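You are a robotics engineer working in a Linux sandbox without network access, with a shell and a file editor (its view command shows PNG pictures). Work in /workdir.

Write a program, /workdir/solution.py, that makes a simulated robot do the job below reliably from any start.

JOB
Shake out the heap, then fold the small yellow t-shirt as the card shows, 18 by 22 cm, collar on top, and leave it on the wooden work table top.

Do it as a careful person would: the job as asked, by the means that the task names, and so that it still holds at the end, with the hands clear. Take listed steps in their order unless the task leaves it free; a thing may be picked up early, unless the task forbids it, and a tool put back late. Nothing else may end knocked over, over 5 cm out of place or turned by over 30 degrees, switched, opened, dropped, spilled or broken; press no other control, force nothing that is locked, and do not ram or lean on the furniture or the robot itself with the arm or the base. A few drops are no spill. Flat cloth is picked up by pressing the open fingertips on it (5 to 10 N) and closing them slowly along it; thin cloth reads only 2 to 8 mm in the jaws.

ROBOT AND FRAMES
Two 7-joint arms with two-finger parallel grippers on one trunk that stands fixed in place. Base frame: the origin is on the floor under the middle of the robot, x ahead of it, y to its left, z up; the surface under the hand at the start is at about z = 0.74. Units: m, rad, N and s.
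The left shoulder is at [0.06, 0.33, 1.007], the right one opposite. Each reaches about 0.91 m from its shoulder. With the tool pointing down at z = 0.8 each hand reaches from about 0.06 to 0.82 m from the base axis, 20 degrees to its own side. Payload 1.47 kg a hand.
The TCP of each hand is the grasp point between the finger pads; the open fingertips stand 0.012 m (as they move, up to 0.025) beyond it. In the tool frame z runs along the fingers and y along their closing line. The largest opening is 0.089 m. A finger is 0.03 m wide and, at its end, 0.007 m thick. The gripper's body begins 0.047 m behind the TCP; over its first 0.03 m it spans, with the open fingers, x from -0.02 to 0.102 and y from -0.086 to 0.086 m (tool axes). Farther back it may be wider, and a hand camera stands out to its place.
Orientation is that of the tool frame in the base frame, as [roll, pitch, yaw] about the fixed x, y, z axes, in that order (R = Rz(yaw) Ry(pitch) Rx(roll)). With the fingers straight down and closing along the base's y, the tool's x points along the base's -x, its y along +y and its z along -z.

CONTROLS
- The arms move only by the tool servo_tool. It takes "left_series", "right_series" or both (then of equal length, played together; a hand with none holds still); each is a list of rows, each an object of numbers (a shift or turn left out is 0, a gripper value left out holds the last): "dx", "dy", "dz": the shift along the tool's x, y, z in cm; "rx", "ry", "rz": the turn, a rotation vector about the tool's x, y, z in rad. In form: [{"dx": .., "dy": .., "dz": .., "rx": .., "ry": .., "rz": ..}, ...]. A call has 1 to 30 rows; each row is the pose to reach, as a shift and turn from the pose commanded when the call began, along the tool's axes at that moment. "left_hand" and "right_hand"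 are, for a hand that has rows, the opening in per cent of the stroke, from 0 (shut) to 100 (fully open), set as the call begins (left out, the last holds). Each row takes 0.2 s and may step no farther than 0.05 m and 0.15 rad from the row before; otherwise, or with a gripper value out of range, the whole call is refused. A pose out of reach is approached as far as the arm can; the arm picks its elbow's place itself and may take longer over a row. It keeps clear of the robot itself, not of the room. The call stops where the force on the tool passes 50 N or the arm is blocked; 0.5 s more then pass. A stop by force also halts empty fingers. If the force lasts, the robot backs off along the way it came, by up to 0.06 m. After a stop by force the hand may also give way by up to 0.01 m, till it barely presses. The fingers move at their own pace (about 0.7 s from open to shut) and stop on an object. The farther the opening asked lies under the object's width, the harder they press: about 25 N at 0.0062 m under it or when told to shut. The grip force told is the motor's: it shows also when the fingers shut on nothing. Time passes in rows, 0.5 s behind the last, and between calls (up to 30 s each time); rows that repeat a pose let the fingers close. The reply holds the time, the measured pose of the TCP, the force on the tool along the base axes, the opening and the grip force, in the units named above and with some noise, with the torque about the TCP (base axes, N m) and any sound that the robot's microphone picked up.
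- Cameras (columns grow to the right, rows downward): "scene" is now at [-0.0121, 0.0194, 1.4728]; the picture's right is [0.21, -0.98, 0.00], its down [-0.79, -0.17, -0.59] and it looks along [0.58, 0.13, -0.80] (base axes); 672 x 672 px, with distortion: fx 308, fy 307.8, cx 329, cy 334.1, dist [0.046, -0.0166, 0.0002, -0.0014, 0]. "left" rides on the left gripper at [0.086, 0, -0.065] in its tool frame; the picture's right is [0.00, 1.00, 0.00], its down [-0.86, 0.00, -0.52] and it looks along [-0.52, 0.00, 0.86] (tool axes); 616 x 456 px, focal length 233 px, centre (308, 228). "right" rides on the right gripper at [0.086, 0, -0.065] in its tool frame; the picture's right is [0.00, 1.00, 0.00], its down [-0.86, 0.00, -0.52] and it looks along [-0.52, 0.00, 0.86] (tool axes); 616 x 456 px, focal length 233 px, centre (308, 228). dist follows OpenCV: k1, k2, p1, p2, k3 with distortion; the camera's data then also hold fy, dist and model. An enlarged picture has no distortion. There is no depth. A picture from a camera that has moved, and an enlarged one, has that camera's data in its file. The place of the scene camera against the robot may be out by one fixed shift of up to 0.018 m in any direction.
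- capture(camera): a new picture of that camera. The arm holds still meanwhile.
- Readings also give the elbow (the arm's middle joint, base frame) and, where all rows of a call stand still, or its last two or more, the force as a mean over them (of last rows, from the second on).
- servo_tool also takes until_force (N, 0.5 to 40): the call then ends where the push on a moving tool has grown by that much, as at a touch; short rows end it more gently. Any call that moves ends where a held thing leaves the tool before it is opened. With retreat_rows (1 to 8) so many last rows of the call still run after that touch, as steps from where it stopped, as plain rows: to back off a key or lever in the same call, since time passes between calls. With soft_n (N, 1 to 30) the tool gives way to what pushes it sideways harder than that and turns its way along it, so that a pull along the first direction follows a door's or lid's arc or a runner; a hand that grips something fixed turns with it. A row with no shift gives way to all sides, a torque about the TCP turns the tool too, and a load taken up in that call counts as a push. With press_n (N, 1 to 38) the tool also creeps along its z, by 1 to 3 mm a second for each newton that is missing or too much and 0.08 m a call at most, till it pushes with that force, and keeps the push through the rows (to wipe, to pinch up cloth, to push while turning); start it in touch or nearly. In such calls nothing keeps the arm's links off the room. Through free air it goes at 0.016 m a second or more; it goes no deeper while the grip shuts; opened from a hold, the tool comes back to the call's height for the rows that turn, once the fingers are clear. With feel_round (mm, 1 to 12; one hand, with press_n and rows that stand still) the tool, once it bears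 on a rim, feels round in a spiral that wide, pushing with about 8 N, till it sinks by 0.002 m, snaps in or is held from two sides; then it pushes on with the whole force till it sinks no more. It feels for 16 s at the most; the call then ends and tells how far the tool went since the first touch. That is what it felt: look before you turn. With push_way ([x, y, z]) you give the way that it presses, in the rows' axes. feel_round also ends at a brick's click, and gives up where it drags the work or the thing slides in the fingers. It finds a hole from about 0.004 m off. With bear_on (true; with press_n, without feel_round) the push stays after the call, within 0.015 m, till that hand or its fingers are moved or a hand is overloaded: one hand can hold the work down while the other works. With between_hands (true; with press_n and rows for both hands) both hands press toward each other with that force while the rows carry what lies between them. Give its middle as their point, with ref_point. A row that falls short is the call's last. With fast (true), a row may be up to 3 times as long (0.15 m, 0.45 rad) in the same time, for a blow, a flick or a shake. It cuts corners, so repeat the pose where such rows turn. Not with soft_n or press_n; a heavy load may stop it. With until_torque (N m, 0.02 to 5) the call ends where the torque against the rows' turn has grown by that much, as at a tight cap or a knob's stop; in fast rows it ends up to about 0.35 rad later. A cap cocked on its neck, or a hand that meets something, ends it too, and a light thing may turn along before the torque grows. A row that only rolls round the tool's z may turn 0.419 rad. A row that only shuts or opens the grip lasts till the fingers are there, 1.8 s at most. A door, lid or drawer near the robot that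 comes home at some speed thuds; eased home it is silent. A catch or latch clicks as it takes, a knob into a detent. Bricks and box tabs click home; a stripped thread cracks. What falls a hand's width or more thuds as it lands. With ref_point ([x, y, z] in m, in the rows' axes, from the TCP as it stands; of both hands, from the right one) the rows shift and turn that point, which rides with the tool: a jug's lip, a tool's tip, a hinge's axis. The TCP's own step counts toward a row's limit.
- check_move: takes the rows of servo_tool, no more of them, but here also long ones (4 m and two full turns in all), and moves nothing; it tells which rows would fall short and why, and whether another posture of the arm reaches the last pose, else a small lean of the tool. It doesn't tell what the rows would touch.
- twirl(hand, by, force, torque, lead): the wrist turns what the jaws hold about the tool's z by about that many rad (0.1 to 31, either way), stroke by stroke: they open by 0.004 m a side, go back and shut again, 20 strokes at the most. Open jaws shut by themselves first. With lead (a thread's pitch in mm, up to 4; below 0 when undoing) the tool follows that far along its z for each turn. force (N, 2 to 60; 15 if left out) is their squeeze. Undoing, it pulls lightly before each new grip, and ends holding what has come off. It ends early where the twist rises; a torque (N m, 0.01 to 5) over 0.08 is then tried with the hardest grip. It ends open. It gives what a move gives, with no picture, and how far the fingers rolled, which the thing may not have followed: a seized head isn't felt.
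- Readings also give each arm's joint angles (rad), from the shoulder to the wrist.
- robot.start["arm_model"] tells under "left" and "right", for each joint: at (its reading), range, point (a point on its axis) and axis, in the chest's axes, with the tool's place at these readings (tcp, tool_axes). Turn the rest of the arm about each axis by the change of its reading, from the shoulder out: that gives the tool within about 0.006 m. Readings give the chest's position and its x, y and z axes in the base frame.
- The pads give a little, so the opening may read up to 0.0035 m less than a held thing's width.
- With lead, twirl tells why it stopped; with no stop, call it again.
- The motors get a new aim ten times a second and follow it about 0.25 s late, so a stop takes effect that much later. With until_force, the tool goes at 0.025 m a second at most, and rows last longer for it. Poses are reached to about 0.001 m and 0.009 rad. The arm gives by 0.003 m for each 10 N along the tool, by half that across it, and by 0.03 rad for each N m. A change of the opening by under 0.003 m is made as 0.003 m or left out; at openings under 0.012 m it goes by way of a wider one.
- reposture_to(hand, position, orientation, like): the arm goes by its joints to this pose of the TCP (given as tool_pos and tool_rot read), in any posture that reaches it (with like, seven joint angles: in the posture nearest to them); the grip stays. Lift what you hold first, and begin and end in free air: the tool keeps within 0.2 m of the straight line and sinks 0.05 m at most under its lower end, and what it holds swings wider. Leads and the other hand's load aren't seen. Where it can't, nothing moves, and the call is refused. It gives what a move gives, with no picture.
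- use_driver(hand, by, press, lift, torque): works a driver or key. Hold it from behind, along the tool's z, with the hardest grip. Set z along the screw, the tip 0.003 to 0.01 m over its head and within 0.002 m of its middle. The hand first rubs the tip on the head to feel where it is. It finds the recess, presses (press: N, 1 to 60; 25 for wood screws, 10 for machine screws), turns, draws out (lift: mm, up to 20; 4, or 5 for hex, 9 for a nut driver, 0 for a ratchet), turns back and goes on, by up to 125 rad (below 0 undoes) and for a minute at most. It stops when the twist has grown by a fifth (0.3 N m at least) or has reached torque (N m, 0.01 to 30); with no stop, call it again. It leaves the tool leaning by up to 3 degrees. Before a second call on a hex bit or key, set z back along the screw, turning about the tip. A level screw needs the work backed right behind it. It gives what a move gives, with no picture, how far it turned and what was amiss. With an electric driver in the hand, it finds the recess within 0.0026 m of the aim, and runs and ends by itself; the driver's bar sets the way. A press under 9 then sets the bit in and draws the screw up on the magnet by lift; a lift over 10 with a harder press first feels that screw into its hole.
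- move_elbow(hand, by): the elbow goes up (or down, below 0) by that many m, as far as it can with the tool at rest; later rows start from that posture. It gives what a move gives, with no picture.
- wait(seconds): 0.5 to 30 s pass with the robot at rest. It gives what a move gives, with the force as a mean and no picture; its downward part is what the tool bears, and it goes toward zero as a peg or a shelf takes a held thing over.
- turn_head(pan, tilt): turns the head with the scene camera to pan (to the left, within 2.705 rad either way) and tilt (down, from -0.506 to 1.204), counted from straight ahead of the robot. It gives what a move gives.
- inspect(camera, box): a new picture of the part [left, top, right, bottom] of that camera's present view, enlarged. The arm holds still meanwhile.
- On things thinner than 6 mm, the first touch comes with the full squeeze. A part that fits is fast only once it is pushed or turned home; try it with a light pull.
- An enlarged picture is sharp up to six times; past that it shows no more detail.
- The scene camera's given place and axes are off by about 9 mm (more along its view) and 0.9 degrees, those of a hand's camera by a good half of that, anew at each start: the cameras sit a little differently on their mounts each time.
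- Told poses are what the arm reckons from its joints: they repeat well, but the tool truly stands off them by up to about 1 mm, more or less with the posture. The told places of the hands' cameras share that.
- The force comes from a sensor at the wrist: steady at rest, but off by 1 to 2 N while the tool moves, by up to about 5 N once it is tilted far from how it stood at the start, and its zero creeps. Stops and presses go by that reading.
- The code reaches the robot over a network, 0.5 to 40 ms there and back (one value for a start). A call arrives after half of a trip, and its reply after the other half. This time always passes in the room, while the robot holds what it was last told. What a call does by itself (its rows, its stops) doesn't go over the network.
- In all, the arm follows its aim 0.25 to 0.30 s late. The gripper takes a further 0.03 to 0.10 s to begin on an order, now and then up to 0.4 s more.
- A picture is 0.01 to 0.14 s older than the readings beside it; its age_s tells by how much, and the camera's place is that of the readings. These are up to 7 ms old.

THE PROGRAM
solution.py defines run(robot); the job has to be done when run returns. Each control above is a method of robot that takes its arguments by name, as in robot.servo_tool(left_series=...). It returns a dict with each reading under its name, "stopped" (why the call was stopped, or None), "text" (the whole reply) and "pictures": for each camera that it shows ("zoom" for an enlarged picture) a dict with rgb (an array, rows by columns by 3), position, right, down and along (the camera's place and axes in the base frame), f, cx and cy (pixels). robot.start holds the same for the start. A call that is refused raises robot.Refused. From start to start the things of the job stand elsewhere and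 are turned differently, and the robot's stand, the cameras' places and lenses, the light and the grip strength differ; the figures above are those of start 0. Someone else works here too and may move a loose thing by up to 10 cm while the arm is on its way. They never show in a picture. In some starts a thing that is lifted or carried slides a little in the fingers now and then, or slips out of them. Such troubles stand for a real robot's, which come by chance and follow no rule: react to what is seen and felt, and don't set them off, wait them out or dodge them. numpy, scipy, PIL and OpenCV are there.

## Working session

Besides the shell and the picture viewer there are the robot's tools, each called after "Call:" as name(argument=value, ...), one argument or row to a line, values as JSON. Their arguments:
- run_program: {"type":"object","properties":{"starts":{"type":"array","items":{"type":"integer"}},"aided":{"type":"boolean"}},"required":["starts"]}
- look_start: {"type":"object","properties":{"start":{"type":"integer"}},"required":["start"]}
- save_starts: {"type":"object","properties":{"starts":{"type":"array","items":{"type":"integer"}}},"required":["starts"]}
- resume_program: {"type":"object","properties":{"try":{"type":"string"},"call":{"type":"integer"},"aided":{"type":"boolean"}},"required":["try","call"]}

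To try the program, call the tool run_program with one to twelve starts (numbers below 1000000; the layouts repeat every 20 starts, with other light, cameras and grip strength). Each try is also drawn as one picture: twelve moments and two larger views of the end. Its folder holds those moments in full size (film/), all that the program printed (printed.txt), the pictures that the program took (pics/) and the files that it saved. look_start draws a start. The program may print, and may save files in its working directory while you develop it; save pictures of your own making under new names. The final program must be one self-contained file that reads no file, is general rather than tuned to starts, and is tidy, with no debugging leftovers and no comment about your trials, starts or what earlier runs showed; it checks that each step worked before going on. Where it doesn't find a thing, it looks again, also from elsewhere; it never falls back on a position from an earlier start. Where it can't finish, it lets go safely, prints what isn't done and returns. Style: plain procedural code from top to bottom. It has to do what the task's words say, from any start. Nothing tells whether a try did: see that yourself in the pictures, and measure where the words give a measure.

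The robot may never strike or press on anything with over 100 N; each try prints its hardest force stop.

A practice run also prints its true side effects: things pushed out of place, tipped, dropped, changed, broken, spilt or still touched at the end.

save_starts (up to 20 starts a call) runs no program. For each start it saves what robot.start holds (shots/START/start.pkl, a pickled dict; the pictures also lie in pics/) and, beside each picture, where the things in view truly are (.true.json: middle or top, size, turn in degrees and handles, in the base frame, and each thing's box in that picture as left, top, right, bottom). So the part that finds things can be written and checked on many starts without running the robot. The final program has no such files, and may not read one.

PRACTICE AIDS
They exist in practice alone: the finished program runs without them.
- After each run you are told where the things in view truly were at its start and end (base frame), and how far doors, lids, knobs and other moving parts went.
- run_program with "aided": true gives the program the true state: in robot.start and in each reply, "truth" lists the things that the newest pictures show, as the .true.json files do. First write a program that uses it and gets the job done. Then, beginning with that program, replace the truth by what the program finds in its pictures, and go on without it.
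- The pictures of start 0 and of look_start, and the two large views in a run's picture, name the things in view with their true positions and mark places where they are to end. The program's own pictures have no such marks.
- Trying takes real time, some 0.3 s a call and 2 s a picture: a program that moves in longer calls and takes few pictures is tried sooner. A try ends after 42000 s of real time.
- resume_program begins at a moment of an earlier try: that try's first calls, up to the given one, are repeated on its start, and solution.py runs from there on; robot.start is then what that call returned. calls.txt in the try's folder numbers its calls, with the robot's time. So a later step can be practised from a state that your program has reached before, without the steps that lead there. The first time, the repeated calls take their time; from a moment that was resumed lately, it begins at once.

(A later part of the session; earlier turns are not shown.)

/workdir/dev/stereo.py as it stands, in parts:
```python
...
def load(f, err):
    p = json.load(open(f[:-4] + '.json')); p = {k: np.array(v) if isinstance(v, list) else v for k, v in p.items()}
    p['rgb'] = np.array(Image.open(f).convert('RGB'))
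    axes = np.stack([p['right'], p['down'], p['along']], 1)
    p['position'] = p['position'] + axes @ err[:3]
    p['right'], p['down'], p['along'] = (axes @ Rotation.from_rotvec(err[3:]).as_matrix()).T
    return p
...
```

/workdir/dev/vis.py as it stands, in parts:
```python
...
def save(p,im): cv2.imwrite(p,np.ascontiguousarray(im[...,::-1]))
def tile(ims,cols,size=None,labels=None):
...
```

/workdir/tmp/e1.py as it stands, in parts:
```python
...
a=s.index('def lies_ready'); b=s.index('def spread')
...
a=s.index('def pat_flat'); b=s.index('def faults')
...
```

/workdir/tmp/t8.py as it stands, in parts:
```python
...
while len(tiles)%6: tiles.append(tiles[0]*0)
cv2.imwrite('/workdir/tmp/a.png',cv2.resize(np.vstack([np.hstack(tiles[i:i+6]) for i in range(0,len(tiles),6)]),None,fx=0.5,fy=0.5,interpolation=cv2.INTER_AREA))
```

```bash
cd /workdir && python3 - <<'EOF'
import pickle,numpy as np,glob,json
for s in sorted(int(x.split('/')[1]) for x in glob.glob('shots/*/start.pkl')):
    d=pickle.load(open(f'shots/{s}/start.pkl','rb'))
    p=d['pictures']['scene']
    tr=[t for f in glob.glob(f'shots/{s}/pics/*.true.json') for t in (lambda j: j if isinstance(j,list) else j.get('things',[]))(json.load(open(f)))]
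    tt={t['name']:t for t in tr}
    tab=[v.get('top') for k,v in tt.items() if 'work table' in k]; sh=[v.get('middle') or v.get('centre') for k,v in tt.items() if 'shirt' in k]
    print(s,s%20,d.get('head pan, tilt'), np.round(p['position'],2), round(p['f']), {k:(v['rgb'].shape[:2],round(v['f'])) for k,v in d['pictures'].items() if k!='scene'}['left'], tab[:1], sh[:1], d['left_tool_pos'],d['right_tool_pos'])
EOF
```

```text
0 0 [0.213, 0.934] [-0.01  0.02  1.47] 308 ((456, 616), 233) [[0.805, -0.105, 0.74]] [[0.579, 0.152, 0.774]] [0.4525, 0.0978, 1.0473] [0.4871, -0.3084, 0.9851]
1 1 [0.183, 0.75] [0.   0.02 1.49] 344 ((456, 616), 233) [[0.805, -0.105, 0.74]] [[0.591, 0.158, 0.774]] [0.4471, 0.1198, 0.9861] [0.546, -0.351, 1.007]
2 2 [0.18, 0.93] [-0.01  0.02  1.47] 275 ((456, 616), 233) [[0.805, -0.105, 0.74]] [[0.591, 0.158, 0.774]] [0.4445, 0.1279, 1.0191] [0.4837, -0.326, 0.9786]
3 3 [0.131, 0.874] [-0.01  0.01  1.48] 275 ((456, 616), 233) [[0.805, -0.105, 0.74]] [[0.579, 0.152, 0.774]] [0.4484, 0.1152, 1.0459] [0.4253, -0.1846, 1.0504]
4 4 [0.154, 0.853] [-0.    0.02  1.48] 276 ((456, 616), 233) [[0.805, -0.105, 0.74]] [[0.579, 0.152, 0.774]] [0.4948, 0.1127, 0.976] [0.4252, -0.2603, 1.0245]
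5 5 [0.077, 0.637] [0.01 0.01 1.5 ] 276 ((456, 616), 233) [[0.805, -0.105, 0.74]] [[0.591, 0.158, 0.774]] [0.437, 0.1516, 0.9905] [0.4113, -0.213, 1.0741]
6 6 [0.14, 0.806] [-0.    0.01  1.49] 344 ((456, 616), 233) [[0.805, -0.105, 0.74]] [[0.591, 0.158, 0.774]] [0.4406, 0.1418, 1.0097] [0.4121, -0.2103, 1.0515]
7 7 [0.061, 0.869] [-0.01  0.01  1.48] 281 ((456, 616), 233) [[0.805, -0.105, 0.74]] [[0.579, 0.152, 0.774]] [0.3809, 0.0918, 1.08] [0.4754, -0.3004, 1.0339]
8 8 [0.229, 0.925] [-0.01  0.02  1.47] 302 ((456, 616), 233) [[0.805, -0.105, 0.74]] [[0.591, 0.158, 0.774]] [0.4299, 0.1718, 1.0077] [0.4042, -0.2248, 1.0799]
9 9 [0.108, 0.731] [0.   0.01 1.49] 299 ((456, 616), 233) [[0.805, -0.105, 0.74]] [[0.591, 0.158, 0.774]] [0.4292, 0.1736, 0.9999] [0.421, -0.271, 1.0681]
10 10 [0.185, 0.677] [0.01 0.02 1.5 ] 297 ((456, 616), 233) [[0.805, -0.105, 0.74]] [[0.591, 0.158, 0.774]] [0.441, 0.1395, 1.0322] [0.4064, -0.2219, 1.0714]
11 11 [0.232, 0.712] [0.   0.02 1.5 ] 288 ((456, 616), 233) [[0.805, -0.105, 0.74]] [[0.579, 0.152, 0.774]] [0.4331, 0.1621, 1.0208] [0.4059, -0.2218, 1.0805]
12 12 [0.162, 0.846] [-0.    0.02  1.48] 334 ((456, 616), 233) [[0.805, -0.105, 0.74]] [[0.579, 0.152, 0.774]] [0.383, 0.0817, 1.072] [0.4447, -0.226, 1.0601]
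13 13 [0.176, 0.878] [-0.01  0.02  1.48] 315 ((456, 616), 233) [[0.805, -0.105, 0.74]] [[0.579, 0.152, 0.774]] [0.4305, 0.17, 1.0622] [0.3842, -0.2582, 1.0803]
14 14 [0.201, 0.855] [-0.01  0.02  1.48] 290 ((456, 616), 233) [[0.805, -0.105, 0.74]] [[0.591, 0.158, 0.774]] [0.446, 0.1239, 1.0184] [0.3955, -0.2397, 1.0774]
15 15 [0.14, 0.867] [-0.01  0.01  1.48] 332 ((456, 616), 233) [[0.805, -0.105, 0.74]] [[0.579, 0.152, 0.774]] [0.4529, 0.0953, 1.0247] [0.4224, -0.1891, 1.0795]
16 16 [0.122, 0.908] [-0.01  0.01  1.48] 311 ((456, 616), 233) [[0.805, -0.105, 0.74]] [[0.591, 0.158, 0.774]] [0.4717, 0.1389, 0.9944] [0.4797, -0.2816, 1.023]
17 17 [0.129, 0.75] [0.   0.01 1.49] 312 ((456, 616), 233) [[0.805, -0.105, 0.74]] [[0.579, 0.152, 0.774]] [0.4444, 0.129, 1.008] [0.4149, -0.2048, 1.0215]
18 18 [0.133, 0.867] [-0.01  0.01  1.48] 281 ((456, 616), 233) [[0.805, -0.105, 0.74]] [[0.591, 0.158, 0.774]] [0.4528, 0.0961, 1.01] [0.4079, -0.219, 1.0672]
19 19 [0.108, 0.897] [-0.01  0.01  1.48] 311 ((456, 616), 233) [[0.805, -0.105, 0.74]] [[0.591, 0.158, 0.774]] [0.4463, 0.1219, 1.041] [0.3937, -0.2428, 1.0451]
35 15 None [ 4.18 -1.    2.3 ] 450 ((456, 616), 233) [[0.805, -0.105, 0.74]] [[0.579, 0.152, 0.774]] [0.4287, 0.1746, 1.0719] [0.4188, -0.1967, 1.08]
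39 19 None [ 4.02 -1.07  2.31] 429 ((456, 616), 233) [[0.805, -0.105, 0.74]] [[0.591, 0.158, 0.774]] [0.4505, 0.1081, 1.0348] [0.4177, -0.1992, 1.0379]
100 0 [0.176, 0.939] [-0.01  0.02  1.47] 275 ((456, 616), 233) [[0.805, -0.105, 0.74]] [[0.579, 0.152, 0.774]] [0.4337, 0.1628, 1.0569] [0.4093, -0.2167, 1.0801]
101 1 [0.129, 0.67] [0.01 0.01 1.5 ] 272 ((456, 616), 233) [[0.805, -0.105, 0.74]] [[0.591, 0.158, 0.774]] [0.4423, 0.135, 1.0095] [0.4467, -0.218, 0.9885]
102 2 [0.216, 0.679] [0.01 0.02 1.5 ] 279 ((456, 616), 233) [[0.805, -0.105, 0.74]] [[0.591, 0.158, 0.774]] [0.4449, 0.1256, 0.9794] [0.4082, -0.2182, 1.0492]
103 3 [0.216, 0.782] [-0.    0.02  1.49] 283 ((456, 616), 233) [[0.805, -0.105, 0.74]] [[0.579, 0.152, 0.774]] [0.4352, 0.1576, 1.0065] [0.4221, -0.1914, 1.0588]
104 4 None [ 4.02 -1.14  2.2 ] 422 ((456, 616), 233) [[0.805, -0.105, 0.74]] [[0.579, 0.152, 0.774]] [0.4423, 0.1362, 1.013] [0.4034, -0.2269, 1.0511]
105 5 [0.173, 0.77] [0.   0.02 1.49] 293 ((456, 616), 233) [[0.805, -0.105, 0.74]] [[0.591, 0.158, 0.774]] [0.5161, 0.1887, 0.9808] [0.5567, -0.2632, 0.9758]
106 6 None [ 4.   -1.12  2.27] 427 ((456, 616), 233) [[0.805, -0.105, 0.74]] [[0.591, 0.158, 0.774]] [0.4524, 0.0948, 1.0162] [0.5803, -0.2845, 0.9936]
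107 7 [0.103, 0.935] [-0.01  0.01  1.47] 303 ((456, 616), 233) [[0.805, -0.105, 0.74]] [[0.579, 0.152, 0.774]] [0.4388, 0.1468, 1.0422] [0.4037, -0.2253, 1.0761]
108 8 [0.138, 0.785] [0.   0.01 1.49] 283 ((456, 616), 233) [[0.805, -0.105, 0.74]] [[0.591, 0.158, 0.774]] [0.4485, 0.1133, 1.0189] [0.4191, -0.1973, 1.0393]
109 9 [0.185, 0.848] [-0.    0.02  1.48] 285 ((456, 616), 233) [[0.805, -0.105, 0.74]] [[0.591, 0.158, 0.774]] [0.3806, 0.0937, 1.063] [0.4211, -0.1918, 1.041]
110 10 [0.208, 0.894] [-0.01  0.02  1.48] 297 ((456, 616), 233) [[0.805, -0.105, 0.74]] [[0.591, 0.158, 0.774]] [0.4435, 0.1314, 1.0191] [0.5331, -0.2356, 1.0033]
111 11 None [ 4.23 -1.01  2.23] 450 ((456, 616), 233) [[0.805, -0.105, 0.74]] [[0.579, 0.152, 0.774]] [0.4492, 0.1109, 1.0192] [0.3895, -0.2496, 1.0682]
112 12 [0.185, 0.702] [0.   0.02 1.5 ] 338 ((456, 616), 233) [[0.805, -0.105, 0.74]] [[0.579, 0.152, 0.774]] [0.4482, 0.1165, 0.9775] [0.5111, -0.277, 0.9776]
113 13 [0.236, 0.73] [0.   0.02 1.49] 311 ((456, 616), 233) [[0.805, -0.105, 0.74]] [[0.579, 0.152, 0.774]] [0.4429, 0.1336, 0.9915] [0.4, -0.2331, 1.08]
114 14 [0.202, 0.845] [-0.01  0.02  1.48] 276 ((456, 616), 233) [[0.805, -0.105, 0.74]] [[0.591, 0.158, 0.774]] [0.4515, 0.0986, 0.9871] [0.4031, -0.227, 1.0518]
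115 15 [0.147, 0.85] [-0.    0.01  1.48] 336 ((456, 616), 233) [[0.805, -0.105, 0.74]] [[0.579, 0.152, 0.774]] [0.4368, 0.1513, 1.0466] [0.4181, -0.1979, 1.0567]
116 16 [0.141, 0.663] [0.01 0.02 1.5 ] 274 ((456, 616), 233) [[0.805, -0.105, 0.74]] [[0.591, 0.158, 0.774]] [0.5333, 0.1393, 0.9718] [0.5655, -0.2475, 0.9782]
117 17 [0.066, 0.85] [-0.    0.01  1.48] 277 ((456, 616), 233) [[0.805, -0.105, 0.74]] [[0.579, 0.152, 0.774]] [0.4339, 0.1618, 1.0247] [0.5031, -0.2473, 0.9873]
3133 13 [0.122, 0.644] [0.01 0.01 1.5 ] 277 ((456, 616), 233) [[0.805, -0.105, 0.74]] [[0.579, 0.152, 0.774]] [0.4361, 0.1539, 1.0037] [0.3959, -0.2392, 1.0505]
5001 1 [0.162, 0.707] [0.   0.02 1.5 ] 322 ((456, 616), 233) [[0.805, -0.105, 0.74]] [[0.591, 0.158, 0.774]] [0.4404, 0.1432, 1.0568] [0.4273, -0.1777, 1.0007]
8088 8 [0.22, 0.915] [-0.01  0.02  1.47] 307 ((456, 616), 233) [[0.805, -0.105, 0.74]] [[0.591, 0.158, 0.774]] [0.4317, 0.1664, 1.0565] [0.4165, -0.2015, 1.0532]
15322 2 [0.12, 0.841] [-0.    0.01  1.48] 344 ((456, 616), 233) [[0.805, -0.105, 0.74]] [[0.591, 0.158, 0.774]] [0.4443, 0.1292, 1.0474] [0.4266, -0.1787, 1.0124]
20250 10 [0.11, 0.717] [0.   0.01 1.49] 293 ((456, 616), 233) [[0.805, -0.105, 0.74]] [[0.591, 0.158, 0.774]] [0.4411, 0.14, 0.9923] [0.5971, -0.2774, 1.007]
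41414 14 [0.143, 0.778] [0.   0.01 1.49] 349 ((456, 616), 233) [[0.805, -0.105, 0.74]] [[0.591, 0.158, 0.774]] [0.5012, 0.1613, 0.9785] [0.5625, -0.3052, 0.9709]
55515 15 [0.12, 0.86] [-0.    0.01  1.48] 283 ((456, 616), 233) [[0.805, -0.105, 0.74]] [[0.579, 0.152, 0.774]] [0.631, 0.1674, 0.9717] [0.3863, -0.2556, 1.0804]
62626 6 [0.161, 0.93] [-0.01  0.01  1.47] 278 ((456, 616), 233) [[0.805, -0.105, 0.74]] [[0.591, 0.158, 0.774]] [0.4433, 0.1317, 1.0248] [0.5037, -0.3319, 0.9985]
77003 3 [0.105, 1.018] [-0.02  0.01  1.47] 300 ((456, 616), 233) [[0.805, -0.105, 0.74]] [[0.579, 0.152, 0.774]] [0.6203, 0.2336, 0.9863] [0.486, -0.2629, 0.9791]
123456 16 [0.162, 0.848] [-0.    0.02  1.48] 299 ((456, 616), 233) [[0.805, -0.105, 0.74]] [[0.591, 0.158, 0.774]] [0.4453, 0.1261, 0.9849] [0.4194, -0.1969, 1.0261]
234567 7 [0.096, 0.895] [-0.01  0.01  1.48] 326 ((456, 616), 233) [[0.805, -0.105, 0.74]] [[0.579, 0.152, 0.774]] [0.4265, 0.1793, 1.0062] [0.3943, -0.2425, 1.0762]
345678 18 [0.164, 0.845] [-0.    0.02  1.48] 293 ((456, 616), 233) [[0.805, -0.105, 0.74]] [[0.591, 0.158, 0.774]] [0.4452, 0.1273, 1.0578] [0.4065, -0.2212, 1.0803]
456789 9 [0.147, 0.852] [-0.    0.01  1.48] 306 ((456, 616), 233) [[0.805, -0.105, 0.74]] [[0.591, 0.158, 0.774]] [0.4473, 0.119, 1.0259] [0.414, -0.2067, 1.0582]
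567890 10 [0.096, 0.672] [0.01 0.01 1.5 ] 277 ((456, 616), 233) [[0.805, -0.105, 0.74]] [[0.591, 0.158, 0.774]] [0.4456, 0.1261, 1.0281] [0.426, -0.1799, 1.0119]
678901 1 [0.11, 0.906] [-0.01  0.01  1.48] 333 ((456, 616), 233) [[0.805, -0.105, 0.74]] [[0.591, 0.158, 0.774]] [0.4359, 0.155, 1.037] [0.5204, -0.3094, 1.0172]
700019 19 [0.211, 0.895] [-0.01  0.02  1.48] 319 ((456, 616), 233) [[0.805, -0.105, 0.74]] [[0.591, 0.158, 0.774]] [0.4392, 0.1465, 1.0589] [0.4228, -0.1895, 1.0452]
789012 12 [0.199, 0.911] [-0.01  0.02  1.47] 309 ((456, 616), 233) [[0.805, -0.105, 0.74]] [[0.579, 0.152, 0.774]] [0.4417, 0.1374, 1.0598] [0.4185, -0.1977, 1.0551]
890123 3 [0.152, 0.716] [0.   0.02 1.49] 316 ((456, 616), 233) [[0.805, -0.105, 0.74]] [[0.579, 0.152, 0.774]] [0.4452, 0.1265, 1.0225] [0.4876, -0.3262, 1.0167]
901234 14 [0.11, 0.693] [0.01 0.01 1.5 ] 321 ((456, 616), 233) [[0.805, -0.105, 0.74]] [[0.591, 0.158, 0.774]] [0.5993, 0.1627, 0.9752] [0.4227, -0.1888, 1.0233]
999985 5 [0.199, 0.794] [-0.    0.02  1.49] 288 ((456, 616), 233) [[0.805, -0.105, 0.74]] [[0.591, 0.158, 0.774]] [0.4468, 0.1218, 0.9875] [0.543, -0.2873, 0.9844]
```

```bash
cd /workdir && python3 - <<'EOF'
import sys,glob; sys.path.insert(0,'dev')
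from vis import *
fs=[]
for r in ['018_start33','018_start37','018_start40','018_start43','019_start24']:
    g=lambda n:sorted(glob.glob(f'runs/{r}/d*_{n}.jpg'))
    row=[(g('three') or [None])[-1],(g('hanging') or [None])[-1],(g('four') or [None])[-1]]+(g('stroked')+[None,None])[:2]+[(g('end') or [None])[-1]]
    fs+=row
save('tmp/a.png',tile([cv2.imread(f)[...,::-1] if f else np.zeros((10,10,3),np.uint8) for f in fs],6,330,[(f or '').replace('runs/','').replace('start','s')[:-4] for f in fs]))
EOF
```

```text
(no output)
```

View /workdir/tmp/a.png

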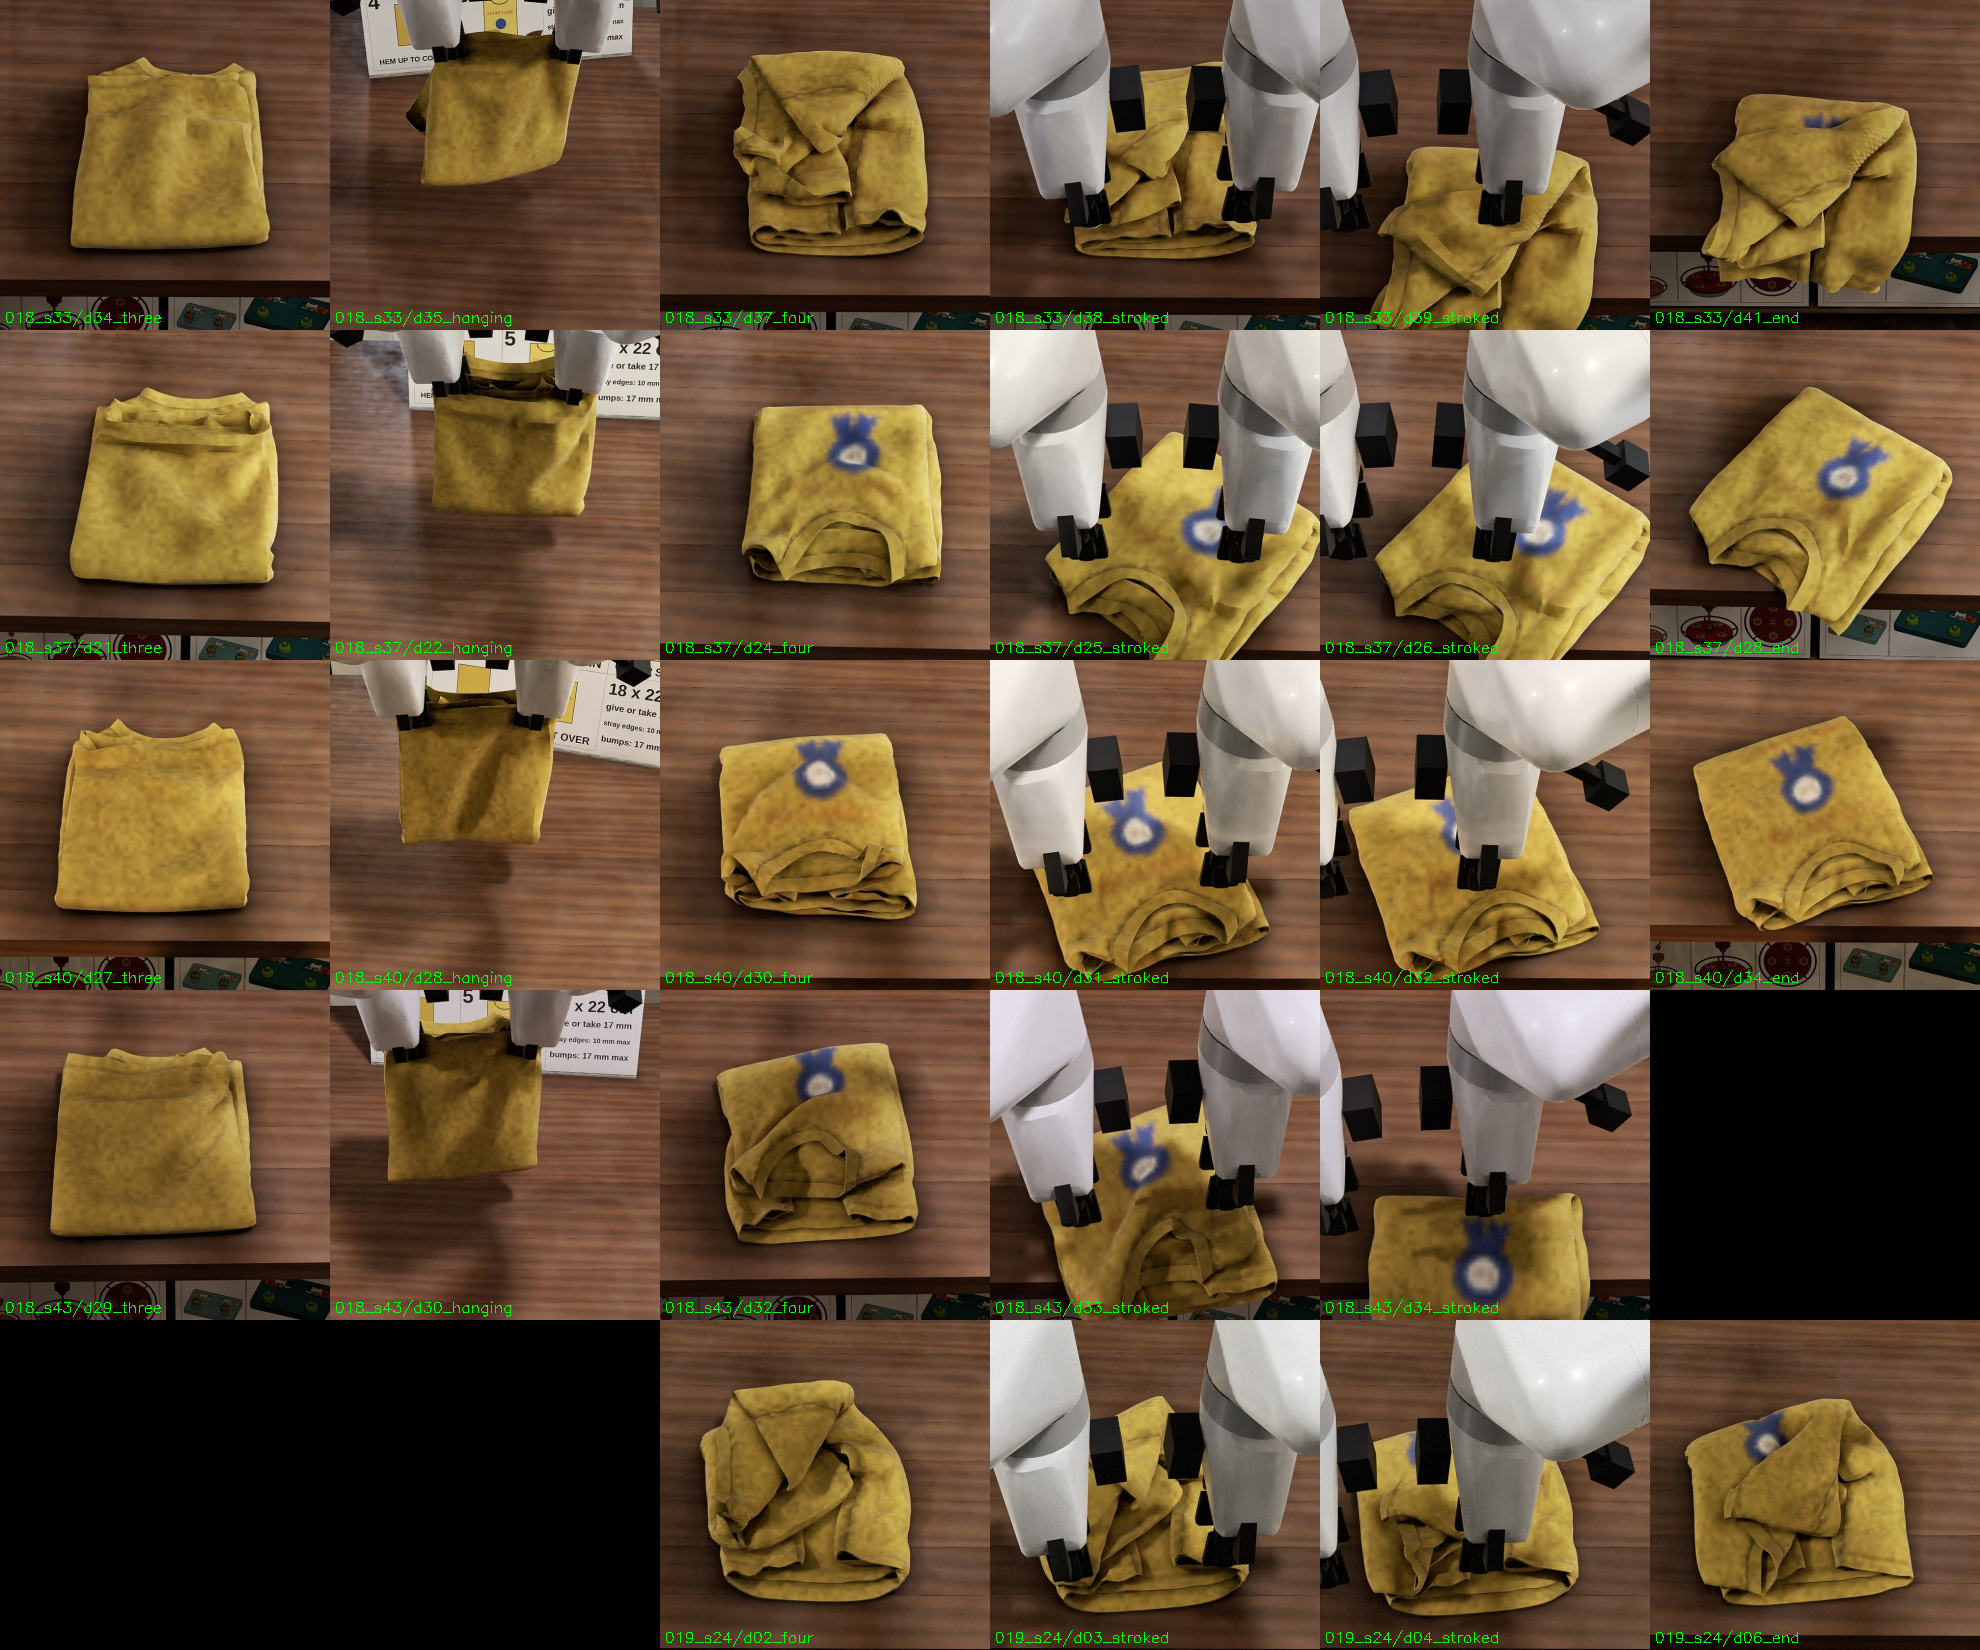

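```bash
cd /workdir && for r in 009 010 011 012 013 014 015 016; do echo "=== $r"; ls runs/${r}_start3/*.jpg | xargs -n1 basename | tr '\n' ' '; echo; sed -n '/^def turn_over/,/^def [a-z_]*(/p' runs/${r}_start3/solution.py | grep -v "#dev" | head -24; done
```

```text
=== 009
d01_flat.jpg d02_flat.jpg d03_side.jpg d04_side_held.jpg d05_one.jpg d06_one.jpg d07_side.jpg d08_side.jpg d09_side_held.jpg d10_two.jpg d11_two.jpg d12_strip.jpg d13_midway.jpg d14_midway.jpg 
def turn_over(shirt, frame, deeper):
    """Take the folded shirt by its crease, let it hang and draw it back onto the table on its other face."""
    half = WIDTH / 2 - 0.02
    crease = np.mean([near_end(shirt, frame, v, 0.008) for v in (-half, half)])
    poses = close_pair(frame, crease + V.get("deep", 0.008) + deeper, 0.015, half, V.get("turn_lean", 0.16))
    pinch(poses, V.get("open", 55), 8)
    edge = (state["edge"] - frame[0][0]) / np.cos(frame[1])
    travel([close_pair(frame, u, height, half) for u, height in
            ((crease, 0.05), (crease - 0.02, 0.15), (edge, 0.25), (edge - 0.035, 0.25))])
    travel([close_pair(frame, edge + u, height, half) for u, height in
            ((-0.04, 0.11), (0.07, 0.06), (0.24, 0.042), (0.27, 0.03))], 0.04)
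    let_go(60, way(frame[1]) * 0.03)


def do_fold(step, shirt, frame, *more):
=== 010
d01_strip.jpg 
def turn_over(shirt, frame, deeper):
    """Take the folded shirt by its crease, let it hang and draw it back onto the table on its other face."""
    half = WIDTH / 2 - 0.02
    crease = np.mean([near_end(shirt, frame, v, 0.008) for v in (-half, half)])
    poses = close_pair(frame, crease + V.get("deep", 0.008) + deeper, 0.015, half, V.get("turn_lean", 0.16))
    pinch(poses, V.get("open", 55), 8)
    edge = (state["edge"] - frame[0][0]) / np.cos(frame[1])
    travel([close_pair(frame, u, height, half) for u, height in
            ((crease, 0.05), (crease - 0.02, 0.15), (edge, 0.25), (edge - 0.035, 0.25))])
    travel([close_pair(frame, edge + u, height, half) for u, height in
            ((-0.04, 0.11), (0.07, 0.06), (0.24, 0.042), (0.27, 0.03))], 0.04)
    let_go(60, way(frame[1]) * 0.03)


def do_fold(step, shirt, frame, *more):
=== 011
d01_strip.jpg d02_midway.jpg d03_midway.jpg d04_hem_held.jpg d05_three.jpg d06_three.jpg d07_packet.jpg d08_hanging.jpg d09_turn_held.jpg d10_end.jpg d11_end.jpg 
def turn_over(shirt, frame, deeper):
    """Take the folded shirt by its crease, let it hang and draw it back onto the table on its other face."""
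    half = WIDTH / 2 - 0.02
    crease = np.mean([near_end(shirt, frame, v, 0.008) for v in (-half, half)])
    poses = close_pair(frame, crease + V.get("deep", 0.008) + deeper, 0.015, half, V.get("turn_lean", 0.16))
    pinch(poses, V.get("open", 55), 8)
    edge = (state["edge"] - frame[0][0]) / np.cos(frame[1])
    travel([close_pair(frame, u, height, half) for u, height in
            ((crease, 0.05), (crease - 0.02, 0.15), (edge, 0.25), (edge - 0.035, 0.25))])
    travel([close_pair(frame, edge + u, height, half) for u, height in
            ((-0.04, 0.11), (0.07, 0.06), (0.24, 0.042), (0.27, 0.03))], 0.04)
    let_go(60, way(frame[1]) * 0.03)


def do_fold(step, shirt, frame, *more):
=== 012
d01_strip.jpg d02_midway.jpg d03_midway.jpg d04_hem_held.jpg d05_three.jpg d06_three.jpg d07_packet.jpg d08_pinched.jpg d09_hanging.jpg d10_end.jpg d11_end.jpg 
def turn_over(shirt, frame, deeper):
    """Take all layers at the open end, let the folded shirt hang and lay it down on its other face."""
    end = far_end(shirt, frame)
    poses = close_pair(frame, end - V.get("deep", 0.018) - deeper, 0.01, V.get("turn_lean", -0.16))
    pinch(poses, V.get("open", 45), V.get("force", 9))
    travel([close_pair(frame, end + u, height, lean) for u, height, lean in
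            ((-0.025, 0.05, 0), (-0.04, 0.16, 0.1), (0.0, 0.25, 0.3), (0.05, 0.25, 0.4))])
    travel([close_pair(frame, end + u, height, 0.4) for u, height in
            ((0.03, 0.18), (-0.06, 0.095), (-0.14, 0.04), (-0.17, 0.022))], 0.04)
    let_go(55, -way(frame[1]) * 0.035)


def do_fold(step, shirt, frame, *more):
=== 013
d01_three.jpg d02_three.jpg d03_packet.jpg d04_pinched.jpg d05_hanging.jpg d06_end.jpg d07_end.jpg 
def turn_over(shirt, frame, deeper):
    """Take all layers at the open end, let the folded shirt hang and lay it down on its other face."""
    end = far_end(shirt, frame)
    poses = close_pair(frame, end - V.get("deep", 0.018) - deeper, 0.01, V.get("turn_lean", -0.16))
    pinch(poses, V.get("open", 45), V.get("force", 9))
    travel([close_pair(frame, end + u, height, lean) for u, height, lean in
            ((-0.025, 0.05, 0), (-0.04, 0.16, 0.1), (0.0, 0.25, 0.3), (0.05, 0.25, 0.4))])
    travel([close_pair(frame, end + u, height, 0.4) for u, height in
            ((0.03, 0.18), (-0.06, 0.095), (-0.14, 0.04), (-0.17, 0.022))], 0.04)
    let_go(55, -way(frame[1]) * 0.035)


def do_fold(step, shirt, frame, *more):
=== 014
d01_three.jpg d02_three.jpg d03_packet.jpg d04_pinched.jpg d05_hanging.jpg d06_end.jpg d07_end.jpg 
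def turn_over(shirt, frame, deeper):
    """Take all layers at the open end, let the folded shirt hang and lay it down on its other face."""
    end = far_end(shirt, frame)
    poses = close_pair(frame, end - V.get("deep", 0.018) - deeper, 0.01, V.get("turn_lean", -0.16))
    pinch(poses, V.get("open", 45), V.get("force", 9))
    travel([close_pair(frame, end + u, height, lean) for u, height, lean in
            ((-0.025, 0.05, 0), (-0.04, 0.16, 0.1), (0.0, 0.25, 0.3), (0.05, 0.25, 0.4))])
    travel([close_pair(frame, end + u, height, 0.4) for u, height in
            ((0.03, 0.18), (-0.06, 0.095), (-0.14, 0.04), (-0.17, 0.022))], 0.04)
    let_go(55, -way(frame[1]) * 0.035)


def do_fold(step, shirt, frame, *more):
=== 015
d01_strip.jpg d02_midway.jpg d03_midway.jpg d04_hem_held.jpg d05_three.jpg d06_three.jpg d07_packet.jpg d08_pinched.jpg d09_hanging.jpg d10_end.jpg d11_end.jpg 
def turn_over(shirt, frame, deeper):
    """Take all layers at the open end, let the folded shirt hang and lay it down on its other face."""
    end = far_end(shirt, frame)
    poses = close_pair(frame, end - V.get("deep", 0.018) - deeper, 0.01, V.get("turn_lean", -0.16))
    pinch(poses, V.get("open", 45), V.get("force", 9))
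    travel([close_pair(frame, end + u, height, lean) for u, height, lean in
            ((-0.025, 0.05, 0), (-0.04, 0.16, 0.1), (0.0, 0.25, 0.3), (0.05, 0.25, 0.4))])
    travel([close_pair(frame, end + u, height, 0.4) for u, height in
            ((0.03, 0.18), (-0.06, 0.095), (-0.14, 0.04), (-0.17, 0.022))], 0.04)
    let_go(55, -way(frame[1]) * 0.035)


def do_fold(step, shirt, frame, *more):
=== 016
d01_end.jpg d02_end.jpg 
def turn_over(shirt, frame, deeper):
    """Take all layers at the open end, let the folded shirt hang and lay it down on its other face."""
    end = far_end(shirt, frame)
    poses = close_pair(frame, end - V.get("deep", 0.018) - deeper, 0.01, V.get("turn_lean", -0.16))
    pinch(poses, V.get("open", 45), V.get("force", 9))
    travel([close_pair(frame, end + u, height, lean) for u, height, lean in
            ((-0.025, 0.05, 0), (-0.04, 0.16, 0.1), (0.0, 0.25, 0.3), (0.05, 0.25, 0.4))])
    travel([close_pair(frame, end + u, height, 0.4) for u, height in
            ((0.03, 0.18), (-0.06, 0.095), (-0.14, 0.04), (-0.17, 0.022))], 0.04)
    let_go(55, -way(frame[1]) * 0.035)


def do_fold(step, shirt, frame, *more):
```

```bash
cd /workdir && python3 - <<'EOF'
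import sys,glob; sys.path.insert(0,'dev')
from vis import *
fs=[]
for r in ['018_start32','018_start34','018_start36','018_start38','018_start42']:
    g=lambda n:sorted(glob.glob(f'runs/{r}/d*_{n}.jpg'))
    row=[(g('two') or [None])[-1],(g('three') or [None])[-1],(g('hanging') or [None])[-1],(g('four') or [None])[-1]]+(g('stroked')+[None,None])[:1]+[(g('end') or [None])[-1]]
    fs+=row
save('tmp/a.png',tile([cv2.imread(f)[...,::-1] if f else np.zeros((10,10,3),np.uint8) for f in fs],6,330,[(f or '').replace('runs/','').replace('start','s')[:-4] for f in fs]))
EOF
```

```text
(no output)
```

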